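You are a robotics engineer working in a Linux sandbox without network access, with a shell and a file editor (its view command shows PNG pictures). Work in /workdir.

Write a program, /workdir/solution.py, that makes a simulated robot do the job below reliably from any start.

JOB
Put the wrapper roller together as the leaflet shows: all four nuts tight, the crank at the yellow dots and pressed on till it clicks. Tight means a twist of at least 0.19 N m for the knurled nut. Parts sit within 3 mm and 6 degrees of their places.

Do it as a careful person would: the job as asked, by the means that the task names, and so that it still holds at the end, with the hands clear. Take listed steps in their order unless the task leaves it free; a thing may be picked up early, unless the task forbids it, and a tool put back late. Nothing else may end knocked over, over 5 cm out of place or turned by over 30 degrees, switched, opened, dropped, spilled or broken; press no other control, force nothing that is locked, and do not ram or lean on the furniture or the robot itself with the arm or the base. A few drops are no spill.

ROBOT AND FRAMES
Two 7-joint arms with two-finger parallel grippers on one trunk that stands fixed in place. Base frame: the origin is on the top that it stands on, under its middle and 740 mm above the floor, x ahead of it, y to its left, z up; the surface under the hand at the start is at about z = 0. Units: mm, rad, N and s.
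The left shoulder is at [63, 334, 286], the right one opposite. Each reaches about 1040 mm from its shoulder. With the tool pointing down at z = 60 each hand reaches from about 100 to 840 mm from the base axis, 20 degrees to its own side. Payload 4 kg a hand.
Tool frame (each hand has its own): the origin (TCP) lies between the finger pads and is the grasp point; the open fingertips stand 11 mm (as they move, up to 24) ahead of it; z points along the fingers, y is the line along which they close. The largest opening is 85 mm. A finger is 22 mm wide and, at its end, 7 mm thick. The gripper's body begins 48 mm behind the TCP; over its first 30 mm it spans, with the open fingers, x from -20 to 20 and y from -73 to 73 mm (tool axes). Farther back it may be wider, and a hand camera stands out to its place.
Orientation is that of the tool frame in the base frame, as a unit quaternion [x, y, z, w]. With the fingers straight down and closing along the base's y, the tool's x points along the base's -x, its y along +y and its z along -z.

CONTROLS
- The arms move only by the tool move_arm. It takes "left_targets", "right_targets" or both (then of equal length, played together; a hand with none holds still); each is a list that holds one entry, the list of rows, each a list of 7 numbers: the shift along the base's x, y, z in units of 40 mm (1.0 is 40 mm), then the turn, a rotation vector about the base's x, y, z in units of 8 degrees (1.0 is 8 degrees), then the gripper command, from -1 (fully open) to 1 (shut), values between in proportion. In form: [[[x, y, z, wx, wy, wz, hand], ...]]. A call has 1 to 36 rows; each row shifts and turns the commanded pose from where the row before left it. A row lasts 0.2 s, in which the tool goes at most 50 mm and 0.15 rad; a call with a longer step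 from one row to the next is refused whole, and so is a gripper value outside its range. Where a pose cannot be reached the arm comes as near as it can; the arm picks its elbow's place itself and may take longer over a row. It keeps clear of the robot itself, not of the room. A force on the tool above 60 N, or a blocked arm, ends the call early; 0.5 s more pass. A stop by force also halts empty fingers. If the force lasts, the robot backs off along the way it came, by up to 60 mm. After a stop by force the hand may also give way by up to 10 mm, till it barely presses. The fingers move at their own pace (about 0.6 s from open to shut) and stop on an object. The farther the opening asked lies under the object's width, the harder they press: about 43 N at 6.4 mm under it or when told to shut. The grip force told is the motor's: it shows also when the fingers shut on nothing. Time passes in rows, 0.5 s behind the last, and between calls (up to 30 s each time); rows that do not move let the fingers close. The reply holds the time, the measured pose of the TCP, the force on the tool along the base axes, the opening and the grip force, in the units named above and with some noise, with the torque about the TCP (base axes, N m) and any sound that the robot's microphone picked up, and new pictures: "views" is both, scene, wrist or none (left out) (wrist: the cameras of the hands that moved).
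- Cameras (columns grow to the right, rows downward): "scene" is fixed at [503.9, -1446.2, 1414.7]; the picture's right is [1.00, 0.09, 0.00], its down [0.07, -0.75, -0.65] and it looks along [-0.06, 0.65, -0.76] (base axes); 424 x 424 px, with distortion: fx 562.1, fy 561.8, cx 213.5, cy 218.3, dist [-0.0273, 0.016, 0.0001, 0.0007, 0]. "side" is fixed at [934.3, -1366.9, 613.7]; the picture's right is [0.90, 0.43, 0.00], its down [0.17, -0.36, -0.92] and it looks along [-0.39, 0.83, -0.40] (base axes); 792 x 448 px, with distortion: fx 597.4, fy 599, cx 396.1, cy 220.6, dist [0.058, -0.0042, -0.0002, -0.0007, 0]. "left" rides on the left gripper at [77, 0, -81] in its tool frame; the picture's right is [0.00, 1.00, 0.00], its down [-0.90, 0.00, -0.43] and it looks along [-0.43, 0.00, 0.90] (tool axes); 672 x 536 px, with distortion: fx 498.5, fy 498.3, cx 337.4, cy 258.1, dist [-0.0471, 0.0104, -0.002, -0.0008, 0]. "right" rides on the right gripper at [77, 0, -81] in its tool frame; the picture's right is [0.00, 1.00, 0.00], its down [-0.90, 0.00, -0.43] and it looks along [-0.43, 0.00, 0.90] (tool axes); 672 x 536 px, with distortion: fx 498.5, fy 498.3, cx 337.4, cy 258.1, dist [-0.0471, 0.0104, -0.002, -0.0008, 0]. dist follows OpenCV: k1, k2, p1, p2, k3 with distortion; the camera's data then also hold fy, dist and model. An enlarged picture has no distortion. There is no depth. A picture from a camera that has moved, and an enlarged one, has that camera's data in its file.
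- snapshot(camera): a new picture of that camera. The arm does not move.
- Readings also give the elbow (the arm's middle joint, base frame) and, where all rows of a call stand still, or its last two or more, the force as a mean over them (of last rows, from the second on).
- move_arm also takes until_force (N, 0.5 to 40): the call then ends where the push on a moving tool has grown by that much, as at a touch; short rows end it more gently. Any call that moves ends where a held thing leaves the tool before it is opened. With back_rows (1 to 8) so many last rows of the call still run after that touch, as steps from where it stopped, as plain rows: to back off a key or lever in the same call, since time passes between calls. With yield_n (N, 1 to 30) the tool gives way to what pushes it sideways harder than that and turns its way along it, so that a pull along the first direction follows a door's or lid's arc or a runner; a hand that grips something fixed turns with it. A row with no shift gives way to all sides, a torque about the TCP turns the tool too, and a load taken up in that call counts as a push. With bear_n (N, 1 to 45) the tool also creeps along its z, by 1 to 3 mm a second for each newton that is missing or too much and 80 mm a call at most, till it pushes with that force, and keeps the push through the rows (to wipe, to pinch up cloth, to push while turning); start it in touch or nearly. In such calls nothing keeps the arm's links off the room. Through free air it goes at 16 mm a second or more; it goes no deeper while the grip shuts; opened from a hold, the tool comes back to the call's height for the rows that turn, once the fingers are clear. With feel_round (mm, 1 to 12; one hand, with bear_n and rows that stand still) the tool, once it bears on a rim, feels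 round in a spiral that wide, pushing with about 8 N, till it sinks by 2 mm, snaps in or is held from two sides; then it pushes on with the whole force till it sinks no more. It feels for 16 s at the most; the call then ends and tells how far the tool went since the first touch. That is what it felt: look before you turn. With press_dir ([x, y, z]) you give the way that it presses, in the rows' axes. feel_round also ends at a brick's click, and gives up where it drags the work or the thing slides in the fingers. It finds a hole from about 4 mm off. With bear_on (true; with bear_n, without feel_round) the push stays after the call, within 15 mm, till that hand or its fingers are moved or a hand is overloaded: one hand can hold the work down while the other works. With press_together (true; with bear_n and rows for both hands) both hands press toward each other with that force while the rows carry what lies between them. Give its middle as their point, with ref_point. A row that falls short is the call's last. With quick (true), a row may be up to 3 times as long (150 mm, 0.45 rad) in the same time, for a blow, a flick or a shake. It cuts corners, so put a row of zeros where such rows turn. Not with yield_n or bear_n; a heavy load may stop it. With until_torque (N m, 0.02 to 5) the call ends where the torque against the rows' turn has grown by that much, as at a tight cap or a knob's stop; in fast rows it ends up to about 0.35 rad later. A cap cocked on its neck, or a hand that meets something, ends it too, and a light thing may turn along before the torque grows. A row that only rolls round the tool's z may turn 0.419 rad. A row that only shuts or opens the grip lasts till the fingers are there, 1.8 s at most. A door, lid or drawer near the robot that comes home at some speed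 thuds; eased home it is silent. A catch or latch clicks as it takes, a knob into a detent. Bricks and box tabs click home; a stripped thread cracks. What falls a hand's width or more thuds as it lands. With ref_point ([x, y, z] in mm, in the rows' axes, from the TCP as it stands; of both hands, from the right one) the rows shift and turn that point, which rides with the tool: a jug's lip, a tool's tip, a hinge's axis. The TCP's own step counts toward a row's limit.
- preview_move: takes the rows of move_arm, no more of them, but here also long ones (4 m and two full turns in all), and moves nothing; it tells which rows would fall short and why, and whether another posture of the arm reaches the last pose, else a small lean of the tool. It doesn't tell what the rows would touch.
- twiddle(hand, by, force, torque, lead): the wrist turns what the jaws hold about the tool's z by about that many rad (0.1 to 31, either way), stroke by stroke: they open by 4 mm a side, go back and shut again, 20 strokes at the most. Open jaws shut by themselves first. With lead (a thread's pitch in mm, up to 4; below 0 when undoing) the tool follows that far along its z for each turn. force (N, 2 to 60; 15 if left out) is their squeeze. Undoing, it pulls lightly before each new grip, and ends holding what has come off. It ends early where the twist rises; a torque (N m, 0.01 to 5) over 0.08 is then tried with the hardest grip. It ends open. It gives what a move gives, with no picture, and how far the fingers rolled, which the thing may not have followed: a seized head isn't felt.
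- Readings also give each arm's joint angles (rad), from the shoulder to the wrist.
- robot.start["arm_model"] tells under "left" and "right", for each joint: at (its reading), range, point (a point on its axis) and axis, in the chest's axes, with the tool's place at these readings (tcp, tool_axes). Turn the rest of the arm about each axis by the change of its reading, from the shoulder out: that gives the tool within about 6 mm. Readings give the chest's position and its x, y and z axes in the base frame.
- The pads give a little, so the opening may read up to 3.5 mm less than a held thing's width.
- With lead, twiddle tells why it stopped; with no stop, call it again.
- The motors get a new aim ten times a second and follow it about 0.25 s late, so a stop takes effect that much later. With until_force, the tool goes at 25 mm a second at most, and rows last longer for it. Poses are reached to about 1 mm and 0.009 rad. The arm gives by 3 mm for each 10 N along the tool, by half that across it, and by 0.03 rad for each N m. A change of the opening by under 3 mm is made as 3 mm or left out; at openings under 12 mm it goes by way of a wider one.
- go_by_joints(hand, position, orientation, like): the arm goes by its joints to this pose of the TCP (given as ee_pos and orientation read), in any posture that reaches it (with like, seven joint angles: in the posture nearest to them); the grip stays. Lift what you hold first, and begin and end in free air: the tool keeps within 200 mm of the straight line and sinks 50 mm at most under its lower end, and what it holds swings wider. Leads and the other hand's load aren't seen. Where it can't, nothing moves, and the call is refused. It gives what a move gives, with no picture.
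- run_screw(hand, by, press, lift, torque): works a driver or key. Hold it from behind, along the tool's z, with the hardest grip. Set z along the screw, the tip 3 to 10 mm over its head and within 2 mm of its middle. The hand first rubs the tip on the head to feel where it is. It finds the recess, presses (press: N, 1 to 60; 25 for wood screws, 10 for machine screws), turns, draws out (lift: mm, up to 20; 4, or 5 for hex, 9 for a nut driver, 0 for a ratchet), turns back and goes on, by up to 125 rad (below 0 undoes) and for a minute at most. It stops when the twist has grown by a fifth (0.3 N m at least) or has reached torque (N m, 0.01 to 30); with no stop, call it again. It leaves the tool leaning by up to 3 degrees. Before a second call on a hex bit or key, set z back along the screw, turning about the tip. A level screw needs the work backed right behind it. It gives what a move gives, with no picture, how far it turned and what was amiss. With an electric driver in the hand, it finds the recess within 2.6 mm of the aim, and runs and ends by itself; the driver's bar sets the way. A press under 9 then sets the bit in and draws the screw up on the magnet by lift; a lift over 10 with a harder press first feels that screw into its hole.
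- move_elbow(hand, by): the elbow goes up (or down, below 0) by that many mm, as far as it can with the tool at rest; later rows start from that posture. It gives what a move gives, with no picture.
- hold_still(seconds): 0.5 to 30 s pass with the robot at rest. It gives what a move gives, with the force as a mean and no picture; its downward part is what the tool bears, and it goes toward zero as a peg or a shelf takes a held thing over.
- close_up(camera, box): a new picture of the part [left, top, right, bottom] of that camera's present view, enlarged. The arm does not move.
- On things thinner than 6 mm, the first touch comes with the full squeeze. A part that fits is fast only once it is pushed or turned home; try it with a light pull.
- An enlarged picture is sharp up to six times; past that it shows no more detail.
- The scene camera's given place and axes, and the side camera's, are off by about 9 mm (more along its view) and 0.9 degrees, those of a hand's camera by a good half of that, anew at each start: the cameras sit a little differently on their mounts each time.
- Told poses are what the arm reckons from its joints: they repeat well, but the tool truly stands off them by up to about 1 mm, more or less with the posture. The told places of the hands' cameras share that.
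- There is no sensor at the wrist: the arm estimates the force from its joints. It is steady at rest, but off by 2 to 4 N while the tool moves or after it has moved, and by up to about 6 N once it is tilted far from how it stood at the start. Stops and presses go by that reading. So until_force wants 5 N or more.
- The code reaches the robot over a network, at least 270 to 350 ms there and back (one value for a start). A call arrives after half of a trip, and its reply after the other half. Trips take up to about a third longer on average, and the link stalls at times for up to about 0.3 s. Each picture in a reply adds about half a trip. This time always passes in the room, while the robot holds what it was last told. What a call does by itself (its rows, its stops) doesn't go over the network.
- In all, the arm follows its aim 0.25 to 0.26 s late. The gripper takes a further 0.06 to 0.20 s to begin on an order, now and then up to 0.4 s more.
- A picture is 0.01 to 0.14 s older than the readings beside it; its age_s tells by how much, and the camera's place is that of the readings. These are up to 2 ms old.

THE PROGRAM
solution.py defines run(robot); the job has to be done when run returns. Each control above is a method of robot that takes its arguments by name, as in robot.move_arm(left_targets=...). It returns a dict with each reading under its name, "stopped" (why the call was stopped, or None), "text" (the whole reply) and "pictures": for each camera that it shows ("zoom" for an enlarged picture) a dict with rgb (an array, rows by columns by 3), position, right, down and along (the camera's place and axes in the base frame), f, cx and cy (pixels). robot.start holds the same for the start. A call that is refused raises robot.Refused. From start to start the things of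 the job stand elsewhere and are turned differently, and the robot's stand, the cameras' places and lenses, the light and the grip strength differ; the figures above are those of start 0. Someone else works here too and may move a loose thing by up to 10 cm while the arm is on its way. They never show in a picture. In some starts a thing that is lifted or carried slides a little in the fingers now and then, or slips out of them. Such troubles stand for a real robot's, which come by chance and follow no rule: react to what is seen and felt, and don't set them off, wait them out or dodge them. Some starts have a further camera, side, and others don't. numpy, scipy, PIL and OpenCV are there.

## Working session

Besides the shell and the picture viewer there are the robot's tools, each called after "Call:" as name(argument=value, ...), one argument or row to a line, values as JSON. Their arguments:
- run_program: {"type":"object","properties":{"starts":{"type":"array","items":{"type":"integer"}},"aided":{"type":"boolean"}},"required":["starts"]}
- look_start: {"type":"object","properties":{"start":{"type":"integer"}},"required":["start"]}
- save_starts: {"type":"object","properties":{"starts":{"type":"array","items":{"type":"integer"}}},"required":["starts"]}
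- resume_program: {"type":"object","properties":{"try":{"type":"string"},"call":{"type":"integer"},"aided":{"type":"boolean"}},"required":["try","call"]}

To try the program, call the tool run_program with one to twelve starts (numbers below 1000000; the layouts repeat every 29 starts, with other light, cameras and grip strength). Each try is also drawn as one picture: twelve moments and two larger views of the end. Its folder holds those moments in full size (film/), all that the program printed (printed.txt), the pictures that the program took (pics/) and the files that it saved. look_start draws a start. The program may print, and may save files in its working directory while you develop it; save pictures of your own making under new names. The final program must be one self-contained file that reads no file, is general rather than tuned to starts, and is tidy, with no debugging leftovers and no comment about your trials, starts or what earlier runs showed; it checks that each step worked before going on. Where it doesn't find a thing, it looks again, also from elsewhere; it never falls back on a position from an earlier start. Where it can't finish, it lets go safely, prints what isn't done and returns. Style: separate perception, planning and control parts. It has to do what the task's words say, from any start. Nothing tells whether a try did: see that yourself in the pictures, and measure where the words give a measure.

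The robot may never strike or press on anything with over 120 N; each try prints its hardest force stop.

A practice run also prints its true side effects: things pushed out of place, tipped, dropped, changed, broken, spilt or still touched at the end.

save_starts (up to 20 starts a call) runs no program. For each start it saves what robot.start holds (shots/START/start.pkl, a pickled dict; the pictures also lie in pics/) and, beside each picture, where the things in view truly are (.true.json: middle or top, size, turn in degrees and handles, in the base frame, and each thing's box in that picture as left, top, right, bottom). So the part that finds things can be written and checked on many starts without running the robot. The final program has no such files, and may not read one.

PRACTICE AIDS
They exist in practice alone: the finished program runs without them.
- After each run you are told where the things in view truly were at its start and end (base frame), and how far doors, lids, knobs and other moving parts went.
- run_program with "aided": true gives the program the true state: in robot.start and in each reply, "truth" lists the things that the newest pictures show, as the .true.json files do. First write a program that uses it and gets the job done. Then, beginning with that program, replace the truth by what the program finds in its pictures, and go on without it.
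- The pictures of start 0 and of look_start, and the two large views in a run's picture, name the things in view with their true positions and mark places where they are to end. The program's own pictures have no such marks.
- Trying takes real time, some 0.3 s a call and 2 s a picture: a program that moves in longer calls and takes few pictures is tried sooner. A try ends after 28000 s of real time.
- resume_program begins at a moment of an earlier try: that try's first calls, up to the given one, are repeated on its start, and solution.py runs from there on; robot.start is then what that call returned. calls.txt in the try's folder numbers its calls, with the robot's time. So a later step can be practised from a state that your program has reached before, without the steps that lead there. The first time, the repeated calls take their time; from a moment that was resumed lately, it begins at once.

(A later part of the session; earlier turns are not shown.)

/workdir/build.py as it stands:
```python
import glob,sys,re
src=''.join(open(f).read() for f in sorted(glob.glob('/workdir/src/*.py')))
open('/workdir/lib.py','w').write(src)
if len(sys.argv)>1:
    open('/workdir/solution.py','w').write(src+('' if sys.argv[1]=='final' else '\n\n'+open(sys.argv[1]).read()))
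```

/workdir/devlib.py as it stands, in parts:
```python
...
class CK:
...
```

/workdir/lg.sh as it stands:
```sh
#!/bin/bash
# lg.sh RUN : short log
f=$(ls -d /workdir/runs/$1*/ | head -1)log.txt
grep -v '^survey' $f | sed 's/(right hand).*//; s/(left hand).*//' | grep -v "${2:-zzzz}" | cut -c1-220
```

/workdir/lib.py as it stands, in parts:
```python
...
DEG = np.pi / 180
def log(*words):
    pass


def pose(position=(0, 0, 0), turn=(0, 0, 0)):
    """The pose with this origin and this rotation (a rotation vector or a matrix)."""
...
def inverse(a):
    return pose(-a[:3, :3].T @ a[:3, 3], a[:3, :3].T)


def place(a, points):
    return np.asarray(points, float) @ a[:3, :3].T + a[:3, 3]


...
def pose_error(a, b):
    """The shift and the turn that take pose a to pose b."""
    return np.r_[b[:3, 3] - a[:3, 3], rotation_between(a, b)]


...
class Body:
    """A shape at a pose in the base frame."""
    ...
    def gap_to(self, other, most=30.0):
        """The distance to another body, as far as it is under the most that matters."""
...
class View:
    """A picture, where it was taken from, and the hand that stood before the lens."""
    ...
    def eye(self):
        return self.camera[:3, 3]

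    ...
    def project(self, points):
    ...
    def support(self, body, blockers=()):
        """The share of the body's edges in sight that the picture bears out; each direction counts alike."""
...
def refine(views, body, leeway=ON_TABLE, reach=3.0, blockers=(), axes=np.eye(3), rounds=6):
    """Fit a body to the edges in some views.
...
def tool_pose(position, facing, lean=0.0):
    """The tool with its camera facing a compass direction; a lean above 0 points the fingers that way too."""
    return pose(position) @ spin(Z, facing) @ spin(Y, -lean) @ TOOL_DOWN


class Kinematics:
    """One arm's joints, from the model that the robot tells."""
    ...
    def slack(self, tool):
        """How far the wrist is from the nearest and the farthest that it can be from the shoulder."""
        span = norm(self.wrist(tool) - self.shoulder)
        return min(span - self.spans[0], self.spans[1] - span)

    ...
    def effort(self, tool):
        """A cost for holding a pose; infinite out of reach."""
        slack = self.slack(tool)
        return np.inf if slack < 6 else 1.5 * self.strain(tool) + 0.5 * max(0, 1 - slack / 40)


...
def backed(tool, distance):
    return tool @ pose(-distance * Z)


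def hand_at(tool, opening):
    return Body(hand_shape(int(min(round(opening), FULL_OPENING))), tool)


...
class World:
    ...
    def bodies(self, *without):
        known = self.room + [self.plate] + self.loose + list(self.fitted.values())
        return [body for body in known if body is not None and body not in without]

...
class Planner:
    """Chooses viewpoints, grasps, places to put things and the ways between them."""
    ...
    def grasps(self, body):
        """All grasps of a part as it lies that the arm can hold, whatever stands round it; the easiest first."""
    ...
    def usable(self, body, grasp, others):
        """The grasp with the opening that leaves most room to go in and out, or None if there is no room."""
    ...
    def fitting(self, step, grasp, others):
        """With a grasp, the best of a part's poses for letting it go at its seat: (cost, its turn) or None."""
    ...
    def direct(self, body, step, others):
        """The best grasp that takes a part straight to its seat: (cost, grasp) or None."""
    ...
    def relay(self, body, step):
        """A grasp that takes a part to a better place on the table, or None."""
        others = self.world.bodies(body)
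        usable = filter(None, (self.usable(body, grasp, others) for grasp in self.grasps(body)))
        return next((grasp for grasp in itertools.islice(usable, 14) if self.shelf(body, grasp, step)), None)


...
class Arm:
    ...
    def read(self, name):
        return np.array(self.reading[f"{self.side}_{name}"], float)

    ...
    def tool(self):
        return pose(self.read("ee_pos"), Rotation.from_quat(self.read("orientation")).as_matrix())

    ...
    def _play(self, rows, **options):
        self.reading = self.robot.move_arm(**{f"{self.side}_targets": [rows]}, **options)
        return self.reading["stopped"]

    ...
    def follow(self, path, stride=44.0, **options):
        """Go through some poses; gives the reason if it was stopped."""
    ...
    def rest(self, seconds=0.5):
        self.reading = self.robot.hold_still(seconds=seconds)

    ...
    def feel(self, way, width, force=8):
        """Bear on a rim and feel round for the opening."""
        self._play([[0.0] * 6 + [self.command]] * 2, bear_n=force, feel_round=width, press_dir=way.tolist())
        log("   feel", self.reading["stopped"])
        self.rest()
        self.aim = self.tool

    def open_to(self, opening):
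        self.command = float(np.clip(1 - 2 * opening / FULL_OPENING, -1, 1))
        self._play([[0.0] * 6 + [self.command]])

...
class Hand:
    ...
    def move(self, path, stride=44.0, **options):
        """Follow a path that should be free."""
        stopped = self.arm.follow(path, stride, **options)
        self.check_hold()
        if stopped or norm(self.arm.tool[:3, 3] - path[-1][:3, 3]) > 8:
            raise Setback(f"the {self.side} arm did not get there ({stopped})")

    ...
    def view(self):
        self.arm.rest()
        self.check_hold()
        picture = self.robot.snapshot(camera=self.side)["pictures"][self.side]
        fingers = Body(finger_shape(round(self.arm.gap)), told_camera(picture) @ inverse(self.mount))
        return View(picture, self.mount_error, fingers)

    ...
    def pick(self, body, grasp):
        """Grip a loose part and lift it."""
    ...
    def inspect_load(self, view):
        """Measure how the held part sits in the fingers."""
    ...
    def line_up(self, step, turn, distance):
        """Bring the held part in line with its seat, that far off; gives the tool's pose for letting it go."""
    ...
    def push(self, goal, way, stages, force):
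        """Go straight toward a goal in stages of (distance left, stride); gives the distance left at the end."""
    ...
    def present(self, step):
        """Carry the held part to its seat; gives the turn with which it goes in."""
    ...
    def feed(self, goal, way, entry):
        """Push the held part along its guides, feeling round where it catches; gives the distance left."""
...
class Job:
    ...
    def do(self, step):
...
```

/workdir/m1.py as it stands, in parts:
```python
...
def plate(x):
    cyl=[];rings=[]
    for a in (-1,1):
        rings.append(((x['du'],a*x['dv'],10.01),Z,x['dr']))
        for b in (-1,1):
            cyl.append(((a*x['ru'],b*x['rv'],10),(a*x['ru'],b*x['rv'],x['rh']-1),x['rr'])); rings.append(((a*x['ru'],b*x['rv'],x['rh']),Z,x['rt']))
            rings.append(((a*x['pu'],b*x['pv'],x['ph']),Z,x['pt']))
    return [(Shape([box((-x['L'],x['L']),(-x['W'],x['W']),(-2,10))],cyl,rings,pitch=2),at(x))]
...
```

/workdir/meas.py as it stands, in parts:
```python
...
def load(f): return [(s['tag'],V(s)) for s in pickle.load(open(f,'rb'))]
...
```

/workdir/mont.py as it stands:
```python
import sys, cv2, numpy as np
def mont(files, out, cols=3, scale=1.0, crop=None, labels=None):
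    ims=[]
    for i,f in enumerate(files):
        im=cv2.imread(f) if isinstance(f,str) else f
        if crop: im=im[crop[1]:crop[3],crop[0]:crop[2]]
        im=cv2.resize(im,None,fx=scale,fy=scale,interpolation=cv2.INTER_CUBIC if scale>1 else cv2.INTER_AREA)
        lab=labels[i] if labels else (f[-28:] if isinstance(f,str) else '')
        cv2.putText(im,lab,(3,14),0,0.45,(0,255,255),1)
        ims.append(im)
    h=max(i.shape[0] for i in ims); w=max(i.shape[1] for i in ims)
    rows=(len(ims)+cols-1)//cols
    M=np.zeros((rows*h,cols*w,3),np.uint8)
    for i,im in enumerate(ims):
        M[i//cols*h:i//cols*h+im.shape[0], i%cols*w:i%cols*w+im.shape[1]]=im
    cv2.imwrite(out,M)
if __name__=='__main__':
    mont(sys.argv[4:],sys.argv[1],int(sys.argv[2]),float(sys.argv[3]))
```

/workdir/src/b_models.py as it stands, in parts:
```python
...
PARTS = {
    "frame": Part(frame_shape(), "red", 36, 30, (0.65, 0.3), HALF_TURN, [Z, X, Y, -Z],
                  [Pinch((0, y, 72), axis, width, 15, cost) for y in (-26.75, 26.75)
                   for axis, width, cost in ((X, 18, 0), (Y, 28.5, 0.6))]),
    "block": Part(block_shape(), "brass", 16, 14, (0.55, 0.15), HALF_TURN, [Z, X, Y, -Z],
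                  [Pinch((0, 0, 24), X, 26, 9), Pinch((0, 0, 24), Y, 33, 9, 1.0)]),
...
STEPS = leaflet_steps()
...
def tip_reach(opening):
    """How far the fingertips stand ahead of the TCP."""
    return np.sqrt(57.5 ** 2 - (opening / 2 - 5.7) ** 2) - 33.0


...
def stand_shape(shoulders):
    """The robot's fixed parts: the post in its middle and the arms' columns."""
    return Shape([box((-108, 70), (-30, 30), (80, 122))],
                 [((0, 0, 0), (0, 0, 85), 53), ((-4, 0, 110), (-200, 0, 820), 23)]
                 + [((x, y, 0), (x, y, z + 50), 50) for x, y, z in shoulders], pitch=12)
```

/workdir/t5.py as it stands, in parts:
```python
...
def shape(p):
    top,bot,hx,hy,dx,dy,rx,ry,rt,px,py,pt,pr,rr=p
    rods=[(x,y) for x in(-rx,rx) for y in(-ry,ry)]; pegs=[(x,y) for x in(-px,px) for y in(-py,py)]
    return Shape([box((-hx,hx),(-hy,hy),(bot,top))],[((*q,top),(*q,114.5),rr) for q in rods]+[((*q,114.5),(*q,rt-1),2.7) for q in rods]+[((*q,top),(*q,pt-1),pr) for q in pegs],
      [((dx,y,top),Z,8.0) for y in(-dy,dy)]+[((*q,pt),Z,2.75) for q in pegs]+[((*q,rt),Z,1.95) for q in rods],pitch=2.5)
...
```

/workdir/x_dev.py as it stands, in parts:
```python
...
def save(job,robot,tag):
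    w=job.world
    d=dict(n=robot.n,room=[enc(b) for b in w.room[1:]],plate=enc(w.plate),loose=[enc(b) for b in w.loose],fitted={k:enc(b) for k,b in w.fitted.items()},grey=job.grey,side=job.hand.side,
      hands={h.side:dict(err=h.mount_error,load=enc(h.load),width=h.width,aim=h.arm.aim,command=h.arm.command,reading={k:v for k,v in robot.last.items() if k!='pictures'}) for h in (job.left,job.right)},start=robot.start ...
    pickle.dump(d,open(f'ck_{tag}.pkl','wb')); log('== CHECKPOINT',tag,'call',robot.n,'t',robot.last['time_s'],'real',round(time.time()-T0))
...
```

```bash
cd /workdir && cat > e1.py <<'EOF'
step=STEPS[10]; world=job.world; hand=job.hand; arm=hand.arm
plans=[(*p,b) for b in world.loose if b.kind=='nut' for p in [hand.planner.direct(b,step,world.bodies(b))] if p]
_,grasp,body=min(plans,key=lambda p:p[0])
hand.pick(body,grasp); turn=hand.present(step)
goal,way=hand.line_up(step,turn,step.entry+4)
P=lambda: place(inverse(world.plate.pose),(arm.tool@hand.load.pose)[:3,3])
hand.feed(pose(6*Z)@goal,way,step.entry-6)
def nut():
    r=robot.snapshot(camera='right')
    return [{k:v for k,v in t.items() if k not in('box','name','size')} for t in r['truth'] if 'nut' in t['name'] and t['centre'][2]>100]
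def tw(by,tq,f=15):
    t=robot.last['time_s']
    arm.reading=robot.twiddle(hand='right',by=by,force=f,torque=tq,lead=1.0)
    log('tw',by,tq,P(),robot.last['time_s']-t,arm.read('joint angles')[6],arm.reading['text'].split('chest axes')[1][54:].replace('\n','; '),nut())
    return arm.reading['stopped']
log(P(),nut())
tw(17,0.08);tw(17,0.08)
for k in range(3):
    if tw(3,0.08): break
for tq in (0.1,0.15,0.2,0.25,0.3,0.3,0.35,0.4,0.5,0.7,1.0): tw(2,tq)
save(job,robot,'n')
EOF
```

```text
(no output)
```

Call:
resume_program(
  try="018_start10",
  call=468,
  aided=true,
)

```text
start 10: the program ran to its end; ended at 1267 s after 63 calls; force stops 0; side effects: none; picture: runs/023_start10/film.png
truly, at the start (base frame, mm): side frame middle [229.0, -301.0, 44.0], turned -40.0 degrees; bridge bar middle [54.0, -429.0, 6.0], turned -35.0 degrees; bearing block middle [320.0, -210.0, 17.0], turned 151.0 degrees; bearing block middle [219.0, -142.0, 17.0], turned -30.0 degrees; dough ramp middle [196.0, -488.0, 29.0], turned 100.0 degrees; side frame middle [389.0, -537.0, 44.0], turned -46.0 degrees; bridge bar middle [525.0, -577.0, 6.0], turned 35.0 degrees; bearing block middle [611.0, -420.0, 17.0], turned 77.0 degrees; bearing block middle [355.0, -729.0, 17.0], turned -9.0 degrees; dough ramp middle [527.0, -486.0, 29.0], turned -37.0 degrees; drive roller middle [449.0, -298.0, 29.0], turned 44.0 degrees; pressure roller middle [492.0, -242.0, 29.0], turned 44.0 degrees; knurled nut middle [231.0, -214.0, 7.0], turned 115.0 degrees; knurled nut middle [505.0, -623.0, 7.0], turned -29.0 degrees; knurled nut middle [599.0, -612.0, 7.0], turned -148.0 degrees; crank middle [720.0, -491.0, 10.0], turned 36.0 degrees
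truly, at the end (base frame, mm): side frame middle [418.0, -445.0, 58.0], turned 135.0 degrees; bridge bar middle [424.0, -437.0, 136.0], turned 135.0 degrees; bearing block middle [417.0, -445.0, 53.0], turned -45.0 degrees; bearing block middle [298.0, -325.0, 85.0], turned -45.0 degrees; dough ramp middle [196.0, -488.0, 29.0], turned 100.0 degrees; side frame middle [298.0, -325.0, 58.0], turned -45.0 degrees; bridge bar middle [296.0, -325.0, 108.0], turned 135.0 degrees; bearing block middle [298.0, -325.0, 52.0], turned 135.0 degrees; bearing block middle [419.0, -445.0, 86.0], turned -45.0 degrees; dough ramp middle [527.0, -486.0, 29.0], turned -37.0 degrees; drive roller middle [362.0, -390.0, 62.0], turned 40.0 degrees; pressure roller middle [355.0, -382.0, 95.0], turned 41.0 degrees; knurled nut middle [170.0, -247.0, 7.0], turned 67.0 degrees; knurled nut middle [231.0, -214.0, 7.0], turned 115.0 degrees; knurled nut middle [276.0, -346.0, 121.0], turned 162.0 degrees; knurled nut middle [599.0, -612.0, 7.0], turned -148.0 degrees
```

```bash
cd /workdir; grep -v 'plate \[\|stopped stopped' runs/023*/log.txt | cut -c1-330
```

```text
  pick nut [ 503.78 -623.63    6.65] off [-0.76  1.38 -0.  ] -0.0 support 0.88 lean 0
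  gap 23.6 29.4 [-0.4 -0.3  2.1]
  load [-0.71 -0.15  0.85] [ 0.07 -0.96  0.  ] 0.87 23.6
  line up [ 0.04  0.93 -8.29] [1.4  0.35 0.06]
  load [ 0.01 -0.02  0.  ] [0.07 0.04 0.  ] 0.85 23.6
  line up [ 0.1   0.07 -0.45] [ 0.04 -0.15  0.06]
  pushed [-0.12 -0.86 -0.45] [-0.29  0.2  -0.06] [ 0.3 -4.4  1.9] [ 0.08 -0.02  0.03]
[-84.62 -30.35 120.18] [{'centre': [276.0, -346.0, 127.0], 'yaw': -149.0, 'tilt': 0, 'foot_top_z': [120.0, 134.0]}]
tw 17 0.08 [-84.59 -28.56 117.29] 64.6 -2.46 fingers rolled: 17.0; strokes: 6 [{'centre': [276.0, -346.0, 125.0], 'yaw': -41.0, 'tilt': 0, 'foot_top_z': [118.0, 132.0]}]
tw 17 0.08 [-84.37 -29.18 115.09] 72.2 -2.62 fingers rolled: 15.882; strokes: 6 [{'centre': [276.0, -346.0, 122.0], 'yaw': 129.0, 'tilt': 0, 'foot_top_z': [115.0, 129.0]}]
tw 3 0.08 [-84.37 -29.33 115.49] 24.1 -2.52 fingers rolled: 3.002; strokes: 3 [{'centre': [276.0, -346.0, 122.0], 'yaw': -42.0, 'tilt': 0, 'foot_top_z': [115.0, 129.0]}]
tw 3 0.08 [-85.22 -29.54 115.09] 23.4 -1.24 fingers rolled: 1.641; strokes: 3; stopped: the twist at the wrist rose to the torque asked for [{'centre': [276.0, -346.0, 121.0], 'yaw': -148.0, 'tilt': 0, 'foot_top_z': [114.0, 128.0]}]
tw 2 0.1 [-85.21 -29.56 114.99] 11.8 -1.35 fingers rolled: 0.035; strokes: 2; stopped: the twist at the wrist rose to the torque asked for [{'centre': [276.0, -346.0, 121.0], 'yaw': -156.0, 'tilt': 0, 'foot_top_z': [114.0, 128.0]}]
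tw 2 0.15 [-85.26 -29.41 114.89] 11.9 -1.39 fingers rolled: 0.017; strokes: 2; stopped: the twist at the wrist rose to the torque asked for [{'centre': [276.0, -346.0, 121.0], 'yaw': -159.0, 'tilt': 0, 'foot_top_z': [114.0, 128.0]}]
tw 2 0.2 [-85.35 -29.17 114.79] 12.1 -1.48 fingers rolled: 0.035; strokes: 2; stopped: the twist at the wrist rose to the torque asked for [{'centre': [276.0, -346.0, 121.0], 'yaw': -164.0, 'tilt': 0, 'foot_top_z': [114.0, 128.0]}]
tw 2 0.25 [-85.44 -28.99 114.69] 12.0 -1.52 fingers rolled: 0.035; strokes: 2; stopped: the twist at the wrist rose to the torque asked for [{'centre': [276.0, -346.0, 121.0], 'yaw': -167.0, 'tilt': 0, 'foot_top_z': [114.0, 128.0]}]
tw 2 0.3 [-85.32 -29.07 114.59] 12.1 -1.66 fingers rolled: 0.035; strokes: 2; stopped: the twist at the wrist rose to the torque asked for [{'centre': [276.0, -346.0, 121.0], 'yaw': -174.0, 'tilt': 0, 'foot_top_z': [114.0, 128.0]}]
tw 2 0.3 [-85.18 -28.84 114.39] 12.2 -1.74 fingers rolled: 0.017; strokes: 2; stopped: the twist at the wrist rose to the torque asked for [{'centre': [276.0, -346.0, 121.0], 'yaw': -176.0, 'tilt': 0, 'foot_top_z': [114.0, 128.0]}]
tw 2 0.35 [-85.26 -28.55 113.99] 15.8 -1.78 fingers rolled: 0.977; strokes: 2; stopped: the twist at the wrist rose to the torque asked for [{'centre': [276.0, -346.0, 121.0], 'yaw': -177.0, 'tilt': 0, 'foot_top_z': [114.0, 128.0]}]
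tw 2 0.4 [-85.04 -28.89 113.49] 25.2 -2.04 fingers rolled: 2.007; strokes: 3 [{'centre': [276.0, -346.0, 121.0], 'yaw': -179.0, 'tilt': 0, 'foot_top_z': [114.0, 128.0]}]
tw 2 0.5 [-84.91 -29.27 111.98] 24.9 -1.92 fingers rolled: 2.007; strokes: 3 [{'centre': [276.0, -346.0, 121.0], 'yaw': -180.0, 'tilt': 0, 'foot_top_z': [114.0, 128.0]}]
tw 2 0.7 [-84.96 -29.39 111.78] 23.7 -1.81 fingers rolled: 2.007; strokes: 3 [{'centre': [276.0, -346.0, 121.0], 'yaw': 162.0, 'tilt': 0, 'foot_top_z': [114.0, 128.0]}]
tw 2 1.0 [-85.3  -29.02 111.58] 23.3 -1.69 fingers rolled: 2.007; strokes: 3 [{'centre': [276.0, -346.0, 121.0], 'yaw': 162.0, 'tilt': 0, 'foot_top_z': [114.0, 128.0]}]
== CHECKPOINT n call 531 t 1266.0 real 281
```

```bash
cd /workdir
cat > e1.py <<'EOF'
world=job.world; hand=job.hand; arm=hand.arm
def snd(): return [(k,v) for k,v in arm.reading.items() if not k.startswith(('left','right','chest','text','pict','time','truth')) and v]
def side(p,r=45):
    pic=robot.start['pictures']['side']; v=View(pic,np.eye(4),None); x,y=v.project(p)
    return robot.close_up(camera='side',box=[int(x-r),int(y-r),int(x+r),int(y+r)])
P=lambda: place(inverse(world.plate.pose),(arm.tool@hand.load.pose)[:3,3])
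for step in STEPS[14:16]:
    plans=[(*p,b) for b in world.loose if b.kind=='ramp' for p in [hand.planner.direct(b,step,world.bodies(b))] if p]
    log([(p[0],p[2].centre) for p in plans])
    _,grasp,body=min(plans,key=lambda p:p[0])
    hand.pick(body,grasp); turn=hand.present(step)
    goal,way=hand.line_up(step,turn,step.entry+4)
    log(P())
    left=hand.push(goal,way,[(-2,1)],6); log(P())
    if left>2: arm.feel(way,3,6); log(P())
    side(world.plate.centre+20*Z); hand.inspect_load(hand.view())
    hand.load=None; arm.open_to(46); log(snd(),arm.read('wrist_force')); hand.view(); arm.follow([backed(arm.aim,40)],4,until_force=15); log(snd())
    v=hand.view(); b=Body(PARTS['ramp'].shape,world.plate.pose@step.seat,'ramp'); world.fitted[step.name]=b
    f=refine([v],b,np.array([3,3,5,.1,.1,.05]),4,world.bodies(b)); log('seen',pose_error(step.seat,inverse(world.plate.pose)@f.pose)/(1,1,1,DEG,DEG,DEG),v.support(f,world.bodies(b)))
EOF
```

```text
(no output)
```

Call:
resume_program(
  try="018_start10",
  call=468,
)

```text
start 10: the program ran to its end; ended at 947 s after 69 calls; force stops 0; side effects: none; picture: runs/024_start10/film.png
truly, at the start (base frame, mm): side frame middle [229.0, -301.0, 44.0], turned -40.0 degrees; bridge bar middle [54.0, -429.0, 6.0], turned -35.0 degrees; bearing block middle [320.0, -210.0, 17.0], turned 151.0 degrees; bearing block middle [219.0, -142.0, 17.0], turned -30.0 degrees; dough ramp middle [196.0, -488.0, 29.0], turned 100.0 degrees; side frame middle [389.0, -537.0, 44.0], turned -46.0 degrees; bridge bar middle [525.0, -577.0, 6.0], turned 35.0 degrees; bearing block middle [611.0, -420.0, 17.0], turned 77.0 degrees; bearing block middle [355.0, -729.0, 17.0], turned -9.0 degrees; dough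 ramp middle [527.0, -486.0, 29.0], turned -37.0 degrees; drive roller middle [449.0, -298.0, 29.0], turned 44.0 degrees; pressure roller middle [492.0, -242.0, 29.0], turned 44.0 degrees; knurled nut middle [231.0, -214.0, 7.0], turned 115.0 degrees; knurled nut middle [505.0, -623.0, 7.0], turned -29.0 degrees; knurled nut middle [599.0, -612.0, 7.0], turned -148.0 degrees; crank middle [720.0, -491.0, 10.0], turned 36.0 degrees
truly, at the end (base frame, mm): side frame middle [418.0, -445.0, 58.0], turned 135.0 degrees; bridge bar middle [425.0, -437.0, 136.0], turned 135.0 degrees; bearing block middle [418.0, -445.0, 53.0], turned -45.0 degrees; bearing block middle [298.0, -325.0, 86.0], turned -45.0 degrees; dough ramp middle [396.0, -347.0, 43.0], turned 135.0 degrees; side frame middle [298.0, -325.0, 58.0], turned -45.0 degrees; bridge bar middle [296.0, -325.0, 109.0], turned 135.0 degrees; bearing block middle [298.0, -325.0, 53.0], turned 135.0 degrees; bearing block middle [418.0, -446.0, 86.0], turned -45.0 degrees; dough ramp middle [318.0, -425.0, 43.0], turned -45.0 degrees; drive roller middle [362.0, -390.0, 62.0], turned 45.0 degrees; pressure roller middle [355.0, -383.0, 95.0], turned 45.0 degrees; knurled nut middle [170.0, -247.0, 7.0], turned 67.0 degrees; knurled nut middle [231.0, -214.0, 7.0], turned 115.0 degrees; knurled nut middle [505.0, -623.0, 7.0], turned -29.0 degrees; knurled nut middle [599.0, -612.0, 7.0], turned -148.0 degrees
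```

```bash
cd /workdir; ./lg.sh 024 'plate \[';  ls runs/024*/pics/*.png
```

```text
[(np.float64(0.22930011278597506), array([ 526.8 , -486.18,   29.  ]))]
  pick ramp [ 526.48 -486.66   29.  ] off [-0.31 -0.48 -0.  ] -0.09 support 0.88 lean 0
  gap 40.0 25.4 [ 0.6 -0.9  1.1]
  load [-0.66  0.1   0.49] [-0.01 -0.2  -0.35] 0.86 40.0
  line up [   2.05    0.52 -113.8 ] [-0.22 -0.2  -0.49]
  load [ 0.05  0.08 -0.77] [-0.21  0.02  0.02] 0.85 40.0
  line up [-1.78 -1.68 -0.56] [-0.05 -0.3   0.2 ]
  load [0.   0.06 0.09] [-0.11  0.03  0.02] 0.83 40.0
  line up [0.62 1.07 0.13] [ 0.23 -0.03 -0.21]
[  0.61 -54.63  33.19]
  pushed [-0.52 -0.28 -1.93] [-0.24 -0.05 -0.2 ] [ 0.2 -0.8 -0.5] [-0.09 -0.04  0.1 ]
[  0.74 -54.91  20.39]
  load [-0.01  0.06  0.02] [-0.03 -0.02 -0.  ] 0.82 40.0
[] [1.2 0.5 1.7]
[]
seen [ 0.29 -0.99  0.65  0.01  0.08 -0.08] 0.81
[(np.float64(0.8472705604240124), array([ 195.26, -488.25,   29.  ]))]
  pick ramp [ 195.14 -488.27   29.  ] off [-0.12 -0.02  0.  ] -0.18 support 0.97 lean 10
  gap 40.0 23.4 [0.4 0.4 2.7]
  load [-0.05 -0.15 -0.93] [ 0.   -0.73 -0.21] 0.87 40.0
  line up [  -1.3    -0.36 -114.31] [-0.82 -0.58 -0.02]
  load [ 0.05  0.06 -0.05] [-0.02  0.04  0.04] 0.96 40.0
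  line up [0.42 0.37 0.13] [0.14 0.05 0.12]
[ 0.68 55.07 33.3 ]
  pushed [-0.52 -0.47 -2.83] [-0.13 -0.04 -0.01] [ 0.8 -1.9  0.9] [ 0.13 -0.18  0.05]
[ 0.69 54.93 19.6 ]
  load [ 0.01 -0.02  0.01] [0.01 0.01 0.02] 0.89 40.0
[] [-0.9 -2.8  3.8]
[]
seen [ 0.56 -0.1   0.7  -0.07  0.07 -0.05] 0.88
runs/024_start10/pics/526_right.png
runs/024_start10/pics/537_right.png
runs/024_start10/pics/541_right.png
runs/024_start10/pics/544_right.png
runs/024_start10/pics/549_zoom.png
runs/024_start10/pics/551_right.png
runs/024_start10/pics/554_right.png
runs/024_start10/pics/557_right.png
runs/024_start10/pics/562_right.png
runs/024_start10/pics/576_right.png
runs/024_start10/pics/581_right.png
runs/024_start10/pics/584_zoom.png
runs/024_start10/pics/586_right.png
runs/024_start10/pics/589_right.png
runs/024_start10/pics/592_right.png
```

```bash
cd /workdir; cat > e0.py <<'EOF'
world=job.world; hand=job.hand; arm=hand.arm
def snd(): return [(k,v) for k,v in arm.reading.items() if not k.startswith(('left','right','chest','text','pict','time','truth')) and v]
def side(p,r=45):
    pic=robot.start['pictures']['side']; v=View(pic,np.eye(4),None); x,y=v.project(p)
    return robot.close_up(camera='side',box=[int(x-r),int(y-r),int(x+r),int(y+r)])
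P=lambda: place(inverse(world.plate.pose),(arm.tool@hand.load.pose)[:3,3])
F=lambda: world.plate.pose[:3,:3].T@arm.read('wrist_force')
EOF
cat e0.py - > e1.py <<'EOF'
step=STEPS[16]
plans=[(*p,b) for b in world.loose if b.kind=='crank' for p in [hand.planner.direct(b,step,world.bodies(b))] if p]
log([(p[0],p[2].centre) for p in plans])
_,grasp,body=min(plans,key=lambda p:p[0])
hand.pick(body,grasp); turn=hand.present(step)
goal,way=hand.line_up(step,turn,step.entry+5)
log(P()); S=place(world.plate.pose,(120,0,60)); side(S,40)
left=hand.push(goal,way,[(-4,1)],6); log(P(),snd())
if left>12: arm.feel(way,3,5); log(P(),snd())
side(S,40); hand.inspect_load(hand.view())
for k in range(10):
    arm.follow([pose(-0.8*way)@arm.aim]); s=snd(); arm.rest(); log(P(),F(),arm.read('torque'),arm.gap,s,snd())
    if s or F()[0]>22: break
side(S,40); hand.inspect_load(hand.view())
EOF
```

```text
(no output)
```

Call:
resume_program(
  try="018_start10",
  call=468,
)

```text
start 10: the program ran to its end; ended at 840 s after 0 calls; force stops 0; side effects: none; picture: runs/025_start10/film.png
truly, at the start (base frame, mm): side frame middle [229.0, -301.0, 44.0], turned -40.0 degrees; bridge bar middle [54.0, -429.0, 6.0], turned -35.0 degrees; bearing block middle [320.0, -210.0, 17.0], turned 151.0 degrees; bearing block middle [219.0, -142.0, 17.0], turned -30.0 degrees; dough ramp middle [196.0, -488.0, 29.0], turned 100.0 degrees; side frame middle [389.0, -537.0, 44.0], turned -46.0 degrees; bridge bar middle [525.0, -577.0, 6.0], turned 35.0 degrees; bearing block middle [611.0, -420.0, 17.0], turned 77.0 degrees; bearing block middle [355.0, -729.0, 17.0], turned -9.0 degrees; dough ramp middle [527.0, -486.0, 29.0], turned -37.0 degrees; drive roller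 middle [449.0, -298.0, 29.0], turned 44.0 degrees; pressure roller middle [492.0, -242.0, 29.0], turned 44.0 degrees; knurled nut middle [231.0, -214.0, 7.0], turned 115.0 degrees; knurled nut middle [505.0, -623.0, 7.0], turned -29.0 degrees; knurled nut middle [599.0, -612.0, 7.0], turned -148.0 degrees; crank middle [720.0, -491.0, 10.0], turned 36.0 degrees
truly, at the end (base frame, mm): side frame middle [418.0, -445.0, 58.0], turned 135.0 degrees; bridge bar middle [425.0, -437.0, 136.0], turned 135.0 degrees; bearing block middle [418.0, -445.0, 53.0], turned -45.0 degrees; bearing block middle [298.0, -325.0, 86.0], turned -45.0 degrees; dough ramp middle [196.0, -488.0, 29.0], turned 100.0 degrees; side frame middle [298.0, -325.0, 58.0], turned -45.0 degrees; bridge bar middle [296.0, -325.0, 109.0], turned 135.0 degrees; bearing block middle [298.0, -325.0, 53.0], turned 135.0 degrees; bearing block middle [419.0, -445.0, 86.0], turned -45.0 degrees; dough ramp middle [527.0, -486.0, 29.0], turned -37.0 degrees; drive roller middle [362.0, -390.0, 62.0], turned 45.0 degrees; pressure roller middle [355.0, -382.0, 95.0], turned 45.0 degrees; knurled nut middle [170.0, -247.0, 7.0], turned 67.0 degrees; knurled nut middle [505.0, -623.0, 7.0], turned -29.0 degrees; knurled nut middle [599.0, -612.0, 7.0], turned -148.0 degrees; crank middle [720.0, -491.0, 10.0], turned 36.0 degrees
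FAILED ValueError('min() iterable argument is empty')
```

```bash
cd /workdir; ./lg.sh 025 'plate \[';  ls runs/025*/pics/*.png
```

```text
[]
Traceback (most recent call last):
  File "solution.py", line 1632, in run
    if CFG.get('extra'): exec(open('/workdir/'+CFG['extra']).read(),dict(globals(),job=job,robot=robot))
                         ~~~~^^^^^^^^^^^^^^^^^^^^^^^^^^^^^^^^^^^^^^^^^^^^^^^^^^^^^^^^^^^^^^^^^^^^^^^^^^^
  File "<string>", line 11, in <module>
ValueError: min() iterable argument is empty
ls: cannot access 'runs/025*/pics/*.png': No such file or directory
```

```bash
cd /workdir && cat > t7.py <<'EOF'
from devlib import *
c=CK('018_start10/ck_10.pkl'); w=c.world
K=Kinematics(c.d['start'],'right'); w.room.append(Body(stand_shape([K.shoulder,Kinematics(c.d['start'],'left').shoulder]),np.eye(4),'stand'))
pl=Planner(K,w); b=[b for b in w.loose if b.kind=='crank'][0]; print(b.pose,place(inverse(w.plate.pose),b.centre))
step=STEPS[16]
for g in pl.grasps(b):
    t=b.pose@g.tool
    print(round(g.cost,2),'lean',round(np.arccos(-t[2,2])/DEG),'slack',round(K.slack(t)),pl.usable(b,g,w.bodies(b)) is not None,pl.fitting(step,g,w.bodies(b)) is not None)
    for turn in PARTS['crank'].turns:
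        T=w.plate.pose@step.seat@turn@g.tool
        if T[2,2]<0: print('    ',(inverse(w.plate.pose)@T)[:3,0],K.effort(T),[(o.kind,round(hand_at(T,25).gap_to(o),1)) for o in w.bodies(b) if hand_at(T,25).gap_to(o)<10])
print(pl.relay(b,step))
EOF
python3 t7.py
```

```text
[[   0.58    0.     -0.81  683.32]
 [  -0.81    0.     -0.58 -478.65]
 [   0.      1.      0.     10.  ]
 [   0.      0.      0.      1.  ]] [329.6  182.7   10.33]
0.08 lean 0 slack 33 True False
     [ 1.  0. -0.] 0.0 [('ramp', np.float64(-1.0))]
0.33 lean 0 slack 33 True False
     [-1. -0.  0.] 0.6364773371380867 [('ramp', np.float64(-1.0))]
0.44 lean 10 slack 74 True False
     [ 0.98 -0.    0.17] 0.0 [('ramp', np.float64(-1.0))]
0.68 lean 10 slack 74 True False
     [-0.98  0.   -0.17] 0.6327403004971848 [('ramp', np.float64(-1.0))]
0.87 lean 20 slack 112 True False
     [ 0.94 -0.    0.34] 0.0 [('ramp', np.float64(-1.0))]
1.11 lean 20 slack 112 True False
     [-0.94  0.   -0.34] 0.6288332726041128 [('ramp', np.float64(-1.0))]
1.4 lean 32 slack 151 True False
     [ 0.85 -0.    0.53] 0.0 [('plate', np.float64(-1.0)), ('ramp', np.float64(-1.0)), ('frame', np.float64(4.4)), ('block', np.float64(4.0)), ('pressure roller', np.float64(7.7)), ('bar', np.float64(-1.0))]
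1.63 lean 32 slack 151 True False
     [-0.85  0.   -0.53] 0.6237340430771295 [('plate', np.float64(-1.0)), ('ramp', np.float64(-1.0)), ('frame', np.float64(4.4)), ('block', np.float64(4.0)), ('pressure roller', np.float64(7.7)), ('bar', np.float64(-1.0))]
1.96 lean 45 slack 183 True False
     [ 0.71 -0.    0.71] 0.16912004474481357 [('plate', np.float64(-1.0)), ('ramp', np.float64(-1.0)), ('frame', np.float64(-1.0)), ('block', np.float64(-1.0)), ('pressure roller', np.float64(-1.0)), ('bar', np.float64(-1.0))]
2.19 lean 45 slack 183 True False
     [-0.71  0.   -0.71] 0.7850818981306638 [('plate', np.float64(-1.0)), ('ramp', np.float64(-1.0)), ('frame', np.float64(-1.0)), ('block', np.float64(-1.0)), ('pressure roller', np.float64(-1.0)), ('bar', np.float64(-1.0))]
2.4 lean 55 slack 198 False False
     [ 0.57 -0.    0.82] 0.41262324712289383 [('plate', np.float64(-1.0)), ('ramp', np.float64(-1.0)), ('frame', np.float64(-1.0)), ('block', np.float64(4.0)), ('drive roller', np.float64(8.5)), ('block', np.float64(-1.0)), ('pressure roller', np.float64(-1.0)), ('bar', np.float64(-1.0))]
None
```

```bash
cd /workdir && python3 - <<'EOF'
s=open('e1.py').read()
s=s.replace("step=STEPS[16]\n","job.do(STEPS[14]); job.do(STEPS[15]); save(job,robot,'r'); step=STEPS[16]\n")
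open('e1.py','w').write(s)
EOF
cat cfg.json; python3 build.py x_dev.py
```

```text
{"steps":10,"resume":"018_start10/ck_10.pkl","extra":"e1.py"}
```

Call:
resume_program(
  try="018_start10",
  call=468,
)

```text
start 10: the program ran to its end; ended at 1114 s after 160 calls; force stops 0; side effects: wr crank is still touched; picture: runs/026_start10/film.png
truly, at the start (base frame, mm): side frame middle [229.0, -301.0, 44.0], turned -40.0 degrees; bridge bar middle [54.0, -429.0, 6.0], turned -35.0 degrees; bearing block middle [320.0, -210.0, 17.0], turned 151.0 degrees; bearing block middle [219.0, -142.0, 17.0], turned -30.0 degrees; dough ramp middle [196.0, -488.0, 29.0], turned 100.0 degrees; side frame middle [389.0, -537.0, 44.0], turned -46.0 degrees; bridge bar middle [525.0, -577.0, 6.0], turned 35.0 degrees; bearing block middle [611.0, -420.0, 17.0], turned 77.0 degrees; bearing block middle [355.0, -729.0, 17.0], turned -9.0 degrees; dough ramp middle [527.0, -486.0, 29.0], turned -37.0 degrees; drive roller middle [449.0, -298.0, 29.0], turned 44.0 degrees; pressure roller middle [492.0, -242.0, 29.0], turned 44.0 degrees; knurled nut middle [231.0, -214.0, 7.0], turned 115.0 degrees; knurled nut middle [505.0, -623.0, 7.0], turned -29.0 degrees; knurled nut middle [599.0, -612.0, 7.0], turned -148.0 degrees; crank middle [720.0, -491.0, 10.0], turned 36.0 degrees
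truly, at the end (base frame, mm): side frame middle [418.0, -445.0, 58.0], turned 135.0 degrees; bridge bar middle [425.0, -437.0, 136.0], turned 135.0 degrees; bearing block middle [417.0, -445.0, 53.0], turned -45.0 degrees; bearing block middle [296.0, -324.0, 86.0], turned -45.0 degrees; dough ramp middle [397.0, -347.0, 43.0], turned 135.0 degrees; side frame middle [297.0, -324.0, 58.0], turned -45.0 degrees; bridge bar middle [296.0, -325.0, 109.0], turned 135.0 degrees; bearing block middle [296.0, -324.0, 53.0], turned 135.0 degrees; bearing block middle [419.0, -445.0, 86.0], turned -45.0 degrees; dough ramp middle [318.0, -425.0, 43.0], turned -45.0 degrees; drive roller middle [358.0, -387.0, 62.0], turned 44.0 degrees; pressure roller middle [354.0, -381.0, 95.0], turned 44.0 degrees; knurled nut middle [170.0, -247.0, 7.0], turned 67.0 degrees; knurled nut middle [231.0, -214.0, 7.0], turned 115.0 degrees; knurled nut middle [505.0, -623.0, 7.0], turned -29.0 degrees; knurled nut middle [599.0, -612.0, 7.0], turned -148.0 degrees
```

```bash
cd /workdir; ./lg.sh 026 'plate \[';  ls runs/026*/pics/*.png | tail -9
```

```text
  pick ramp [ 526.31 -486.55   29.  ] off [-0.48 -0.37 -0.  ] -0.07 support 0.88 lean 0
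  gap 40.0 25.0 [-2.1 -0.4  2. ]
  load [-0.26  0.1   0.04] [-0.1   0.13  0.07] 0.85 40.0
  line up [   1.36   -0.05 -114.29] [ 0.06  0.01 -0.02]
  load [-0.06  0.1  -0.12] [-0.08 -0.23  0.1 ] 0.85 40.0
  line up [-0.2   0.64  2.02] [ 0.04 -0.4   0.05]
  load [-0.    0.05  0.04] [-0.09 -0.01  0.01] 0.86 40.0
  line up [0.19 0.73 0.1 ] [ 0.18 -0.01  0.07]
   stopped stopped in row 3 
  pushed [-0.2   0.07  5.5 ] [-0.03  0.07 -0.06] [ 0.1 -0.4  0.8] [-0.11 -0.01  0.07]
   feel None
   stopped stopped in row 5 
  pushed [0.1  0.47 5.5 ] [-0.03  0.07 -0.06] [ 0.5 -1.4  1.8] [-0.07  0.01  0.13]
  load [-0.11 -0.02 -0.06] [ 0.01 -0.15  0.01] 0.87 40.0
  line up [-1.11 -2.2  -0.16] [-0.11 -0.15  0.08]
  load [-0.   -0.01  0.06] [-0.02  0.    0.  ] 0.83 40.0
  line up [0.03 0.99 0.4 ] [-0.07 -0.18  0.04]
  load [ 0.    0.02 -0.07] [ 0.02 -0.01 -0.02] 0.84 40.0
  line up [-0.04  0.88 -0.41] [ 0.02 -0.22  0.07]
   stopped stopped in row 3 
  pushed [-0.06 -0.18  5.11] [ 0.34  0.19 -0.05] [-0.5 -1.   0.4] [-0.03 -0.13  0.15]
   feel None
  pushed [-0.26 -1.08 -3.79] [0.26 0.59 0.07] [-3.  -3.8  1.9] [-0.18  0.05  0.13]
  pick ramp [ 195.08 -488.53   29.  ] off [-0.18 -0.28  0.  ] -0.17 support 0.93 lean 10
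  gap 40.0 23.7 [0.  0.8 2.6]
  load [-0.27 -0.19 -0.69] [ 0.03 -0.31 -0.37] 0.9 40.0
  line up [   0.11   -1.8  -111.97] [-0.31 -0.14 -0.45]
  load [ 0.05  0.05 -0.06] [-0.01  0.04  0.03] 0.94 40.0
  line up [0.12 0.53 0.38] [ 0.17 -0.14  0.16]
  pushed [-0.52 -0.83 -2.18] [-0.17  0.14 -0.16] [-1.4 -2.3  1.6] [ 0.25 -0.46  0.05]
== CHECKPOINT r call 567 t 1027.6 real 108
[(np.float64(0.08355262444254663), array([ 718.78, -490.54,   10.  ]))]
  pick crank [ 718.37 -491.04   10.  ] off [-0.41 -0.5   0.  ] 0.25 support 0.65 lean 0
  gap 20.1 24.0 [-0.5 -2.   2.5]
  load [-0.08  0.07 -0.26] [-0.31 -0.21 -0.14] 0.74 20.1
   guide [ 0.63 -0.05 -0.03] [ 0.05  0.05 -0.11] 0.62
  line up [ -4.33   3.12 -88.74] [ 0.24 -0.56 -0.11]
  load [-0.09 -0.1  -0.  ] [-0.14  0.12  0.14] 0.7 20.1
   guide [ 0. -0.  0.] [0.01 0.   0.02] 0.0
  line up [ 1.03 -0.97 -0.76] [ 0.09 -0.18  0.51]
  load [-0.03 -0.06 -0.17] [-0.18 -0.    0.08] 0.73 20.1
   guide [0. 0. 0.] [ 0.01 -0.01  0.06] 0.0
  line up [-0.6   0.67 -0.02] [ 0.22 -0.32  0.17]
[126.96   0.47  62.02]
   stopped stopped in row 26 
  pushed [ 0.04 -0.05  0.72] [-0.05  0.13 -0.02] [ 2.  -1.5  0.8] [0.18 0.06 0.03]
[104.24   0.45  62.51] []
  load [ 0.02 -0.05  0.09] [0.06 0.13 0.05] 0.71 20.1
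[104.28  -0.02  62.36] [4.67 0.44 0.6 ] [0.25 0.06 0.06] 20.1 [] []
[104.07   0.05  62.46] [5.66 0.16 0.4 ] [0.24 0.05 0.1 ] 20.1 [] []
[103.76   0.1   62.7 ] [5.94 0.58 0.7 ] [0.23 0.02 0.1 ] 20.1 [] []
[103.19   0.24  62.8 ] [ 6.86 -0.34  0.9 ] [ 0.26 -0.01  0.16] 20.1 [] []
[103.27   0.17  62.3 ] [ 7.28 -0.48  1.6 ] [0.26 0.02 0.18] 20.1 [] []
[103.3   -0.05  62.39] [ 8.84 -0.05  0.6 ] [ 0.28 -0.01  0.19] 20.1 [] []
[103.16  -0.05  62.49] [10.75  0.17  1.  ] [0.27 0.01 0.22] 20.1 [] []
[103.16  -0.05  62.49] [10.68  0.1   1.1 ] [0.27 0.   0.2 ] 20.1 [] []
[102.48   0.24  62.58] [12.66  0.1   0.8 ] [ 0.27 -0.02  0.23] 20.1 [] []
[102.53   0.23  62.62] [12.66  0.1   0.7 ] [ 0.26 -0.04  0.23] 20.1 [] []
  load [ 0.36  0.19 -0.27] [ 0.19 -0.56 -0.3 ] 0.72 20.1
runs/026_start10/pics/629_right.png
runs/026_start10/pics/642_right.png
runs/026_start10/pics/648_right.png
runs/026_start10/pics/654_right.png
runs/026_start10/pics/655_zoom.png
runs/026_start10/pics/659_zoom.png
runs/026_start10/pics/661_right.png
runs/026_start10/pics/684_zoom.png
runs/026_start10/pics/686_right.png
```

```bash
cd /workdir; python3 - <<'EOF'
import cv2,numpy as np
ims=[cv2.imread(f'runs/026_start10/pics/{n}.png') for n in ('655_zoom','684_zoom','686_right')]
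cv2.imwrite('v/m.png',np.hstack([cv2.resize(i,None,fx=400/i.shape[0],fy=400/i.shape[0]) for i in ims]))
EOF
```

```text
(no output)
```

View /workdir/v/m.png

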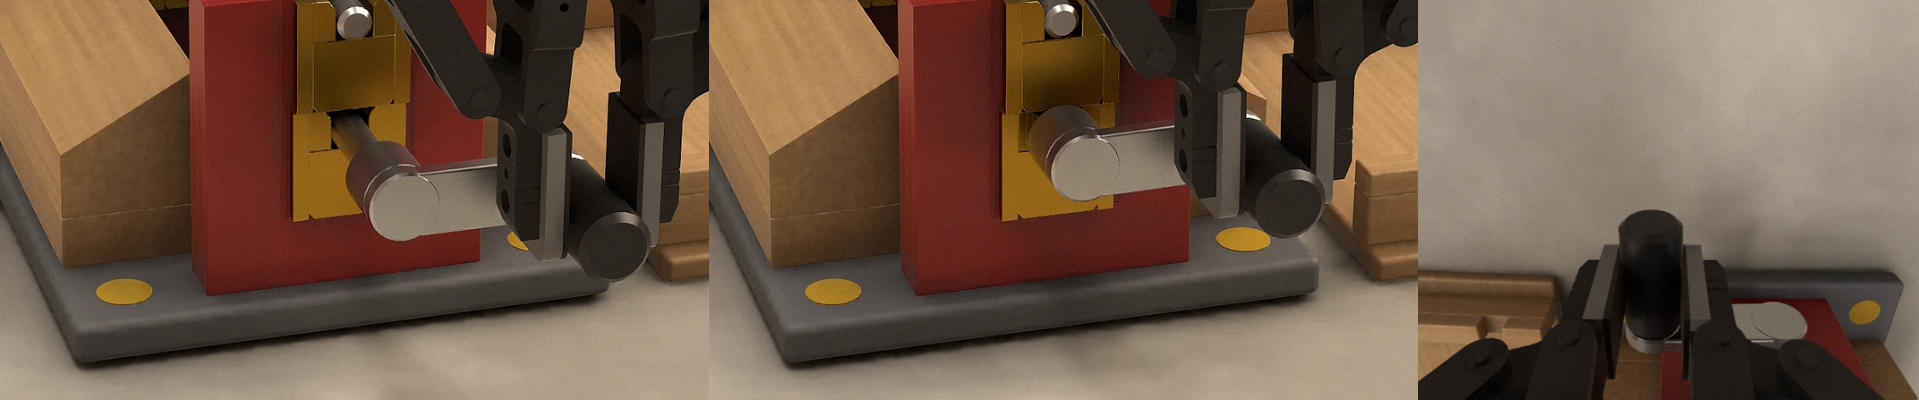

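```bash
cd /workdir && cat e0.py - > e1.py <<'EOF'
job.do(STEPS[14]); step=STEPS[16]
plans=[(*p,b) for b in world.loose if b.kind=='crank' for p in [hand.planner.direct(b,step,world.bodies(b))] if p]
_,grasp,body=min(plans,key=lambda p:p[0])
hand.pick(body,grasp); turn=hand.present(step)
goal,way=hand.line_up(step,turn,step.entry+5)
S=place(world.plate.pose,(120,0,50))
left=hand.push(goal,way,[(-4,1)],6); log(P(),snd())
if left>12: arm.feel(way,3,5); log(P(),snd())
hand.load=None; arm.open_to(45); log(snd()); arm.follow([pose(60*Z+15*way)@arm.aim],15); log(snd())
def tr():
    r=robot.snapshot(camera='scene'); return [(t['name'],place(inverse(world.plate.pose),t['centre']),t['yaw'],t['tilt']) for t in r['truth'] if t['name'] in('crank','drive roller')]
for k in range(3): arm.rest(1); log(tr())
arm.open_to(0)
T=world.plate.pose@tool_pose((125+11+10,0,54+tip_reach(0)),0)
log(arm.kinematics.limits, arm.kinematics.effort(T))
hand.move([pose(60*Z)@T],15); hand.view(); hand.move([T],8,until_force=8); side(S,40)
Q=lambda: place(inverse(world.plate.pose),arm.tool[:3,3])
arm.follow([pose(-18*way)@T],1.5,until_force=5); log(Q(),F(),snd())
for f in (8,12,16,20,25,30,36):
    t=robot.last['time_s']; arm._play([[0.0]*6+[arm.command]]*3,bear_n=f,press_dir=(-way).tolist()); s=snd(); log(f,Q(),F(),s,robot.last['time_s']-t,tr())
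    if s: log(arm.reading['text'][-300:]); break
arm.rest(); log(Q(),F()); arm.aim=arm.tool; side(S,40)
arm.follow([pose(15*way)@arm.aim],5); log(tr()); arm.follow([pose(60*Z)@arm.aim],15); hand.view(); log(tr())
EOF
```

```text
(no output)
```

Call:
resume_program(
  try="018_start10",
  call=468,
  aided=true,
)

```text
start 10: the program ran to its end; ended at 987 s after 96 calls; force stops 0; side effects: none; picture: runs/027_start10/film.png
truly, at the start (base frame, mm): side frame middle [229.0, -301.0, 44.0], turned -40.0 degrees; bridge bar middle [54.0, -429.0, 6.0], turned -35.0 degrees; bearing block middle [320.0, -210.0, 17.0], turned 151.0 degrees; bearing block middle [219.0, -142.0, 17.0], turned -30.0 degrees; dough ramp middle [196.0, -488.0, 29.0], turned 100.0 degrees; side frame middle [389.0, -537.0, 44.0], turned -46.0 degrees; bridge bar middle [525.0, -577.0, 6.0], turned 35.0 degrees; bearing block middle [611.0, -420.0, 17.0], turned 77.0 degrees; bearing block middle [355.0, -729.0, 17.0], turned -9.0 degrees; dough ramp middle [527.0, -486.0, 29.0], turned -37.0 degrees; drive roller middle [449.0, -298.0, 29.0], turned 44.0 degrees; pressure roller middle [492.0, -242.0, 29.0], turned 44.0 degrees; knurled nut middle [231.0, -214.0, 7.0], turned 115.0 degrees; knurled nut middle [505.0, -623.0, 7.0], turned -29.0 degrees; knurled nut middle [599.0, -612.0, 7.0], turned -148.0 degrees; crank middle [720.0, -491.0, 10.0], turned 36.0 degrees
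truly, at the end (base frame, mm): side frame middle [416.0, -443.0, 58.0], turned 135.0 degrees; bridge bar middle [422.0, -436.0, 136.0], turned 135.0 degrees; bearing block middle [416.0, -443.0, 53.0], turned -45.0 degrees; bearing block middle [294.0, -322.0, 86.0], turned -45.0 degrees; dough ramp middle [196.0, -488.0, 29.0], turned 100.0 degrees; side frame middle [295.0, -322.0, 58.0], turned -45.0 degrees; bridge bar middle [294.0, -324.0, 109.0], turned 135.0 degrees; bearing block middle [294.0, -321.0, 53.0], turned 135.0 degrees; bearing block middle [416.0, -442.0, 86.0], turned -45.0 degrees; dough ramp middle [317.0, -422.0, 43.0], turned -45.0 degrees; drive roller middle [357.0, -384.0, 62.0], turned -135.0 degrees; pressure roller middle [352.0, -379.0, 95.0], turned 45.0 degrees; knurled nut middle [170.0, -247.0, 7.0], turned 67.0 degrees; knurled nut middle [231.0, -214.0, 7.0], turned 115.0 degrees; knurled nut middle [505.0, -623.0, 7.0], turned -29.0 degrees; knurled nut middle [599.0, -612.0, 7.0], turned -148.0 degrees
```

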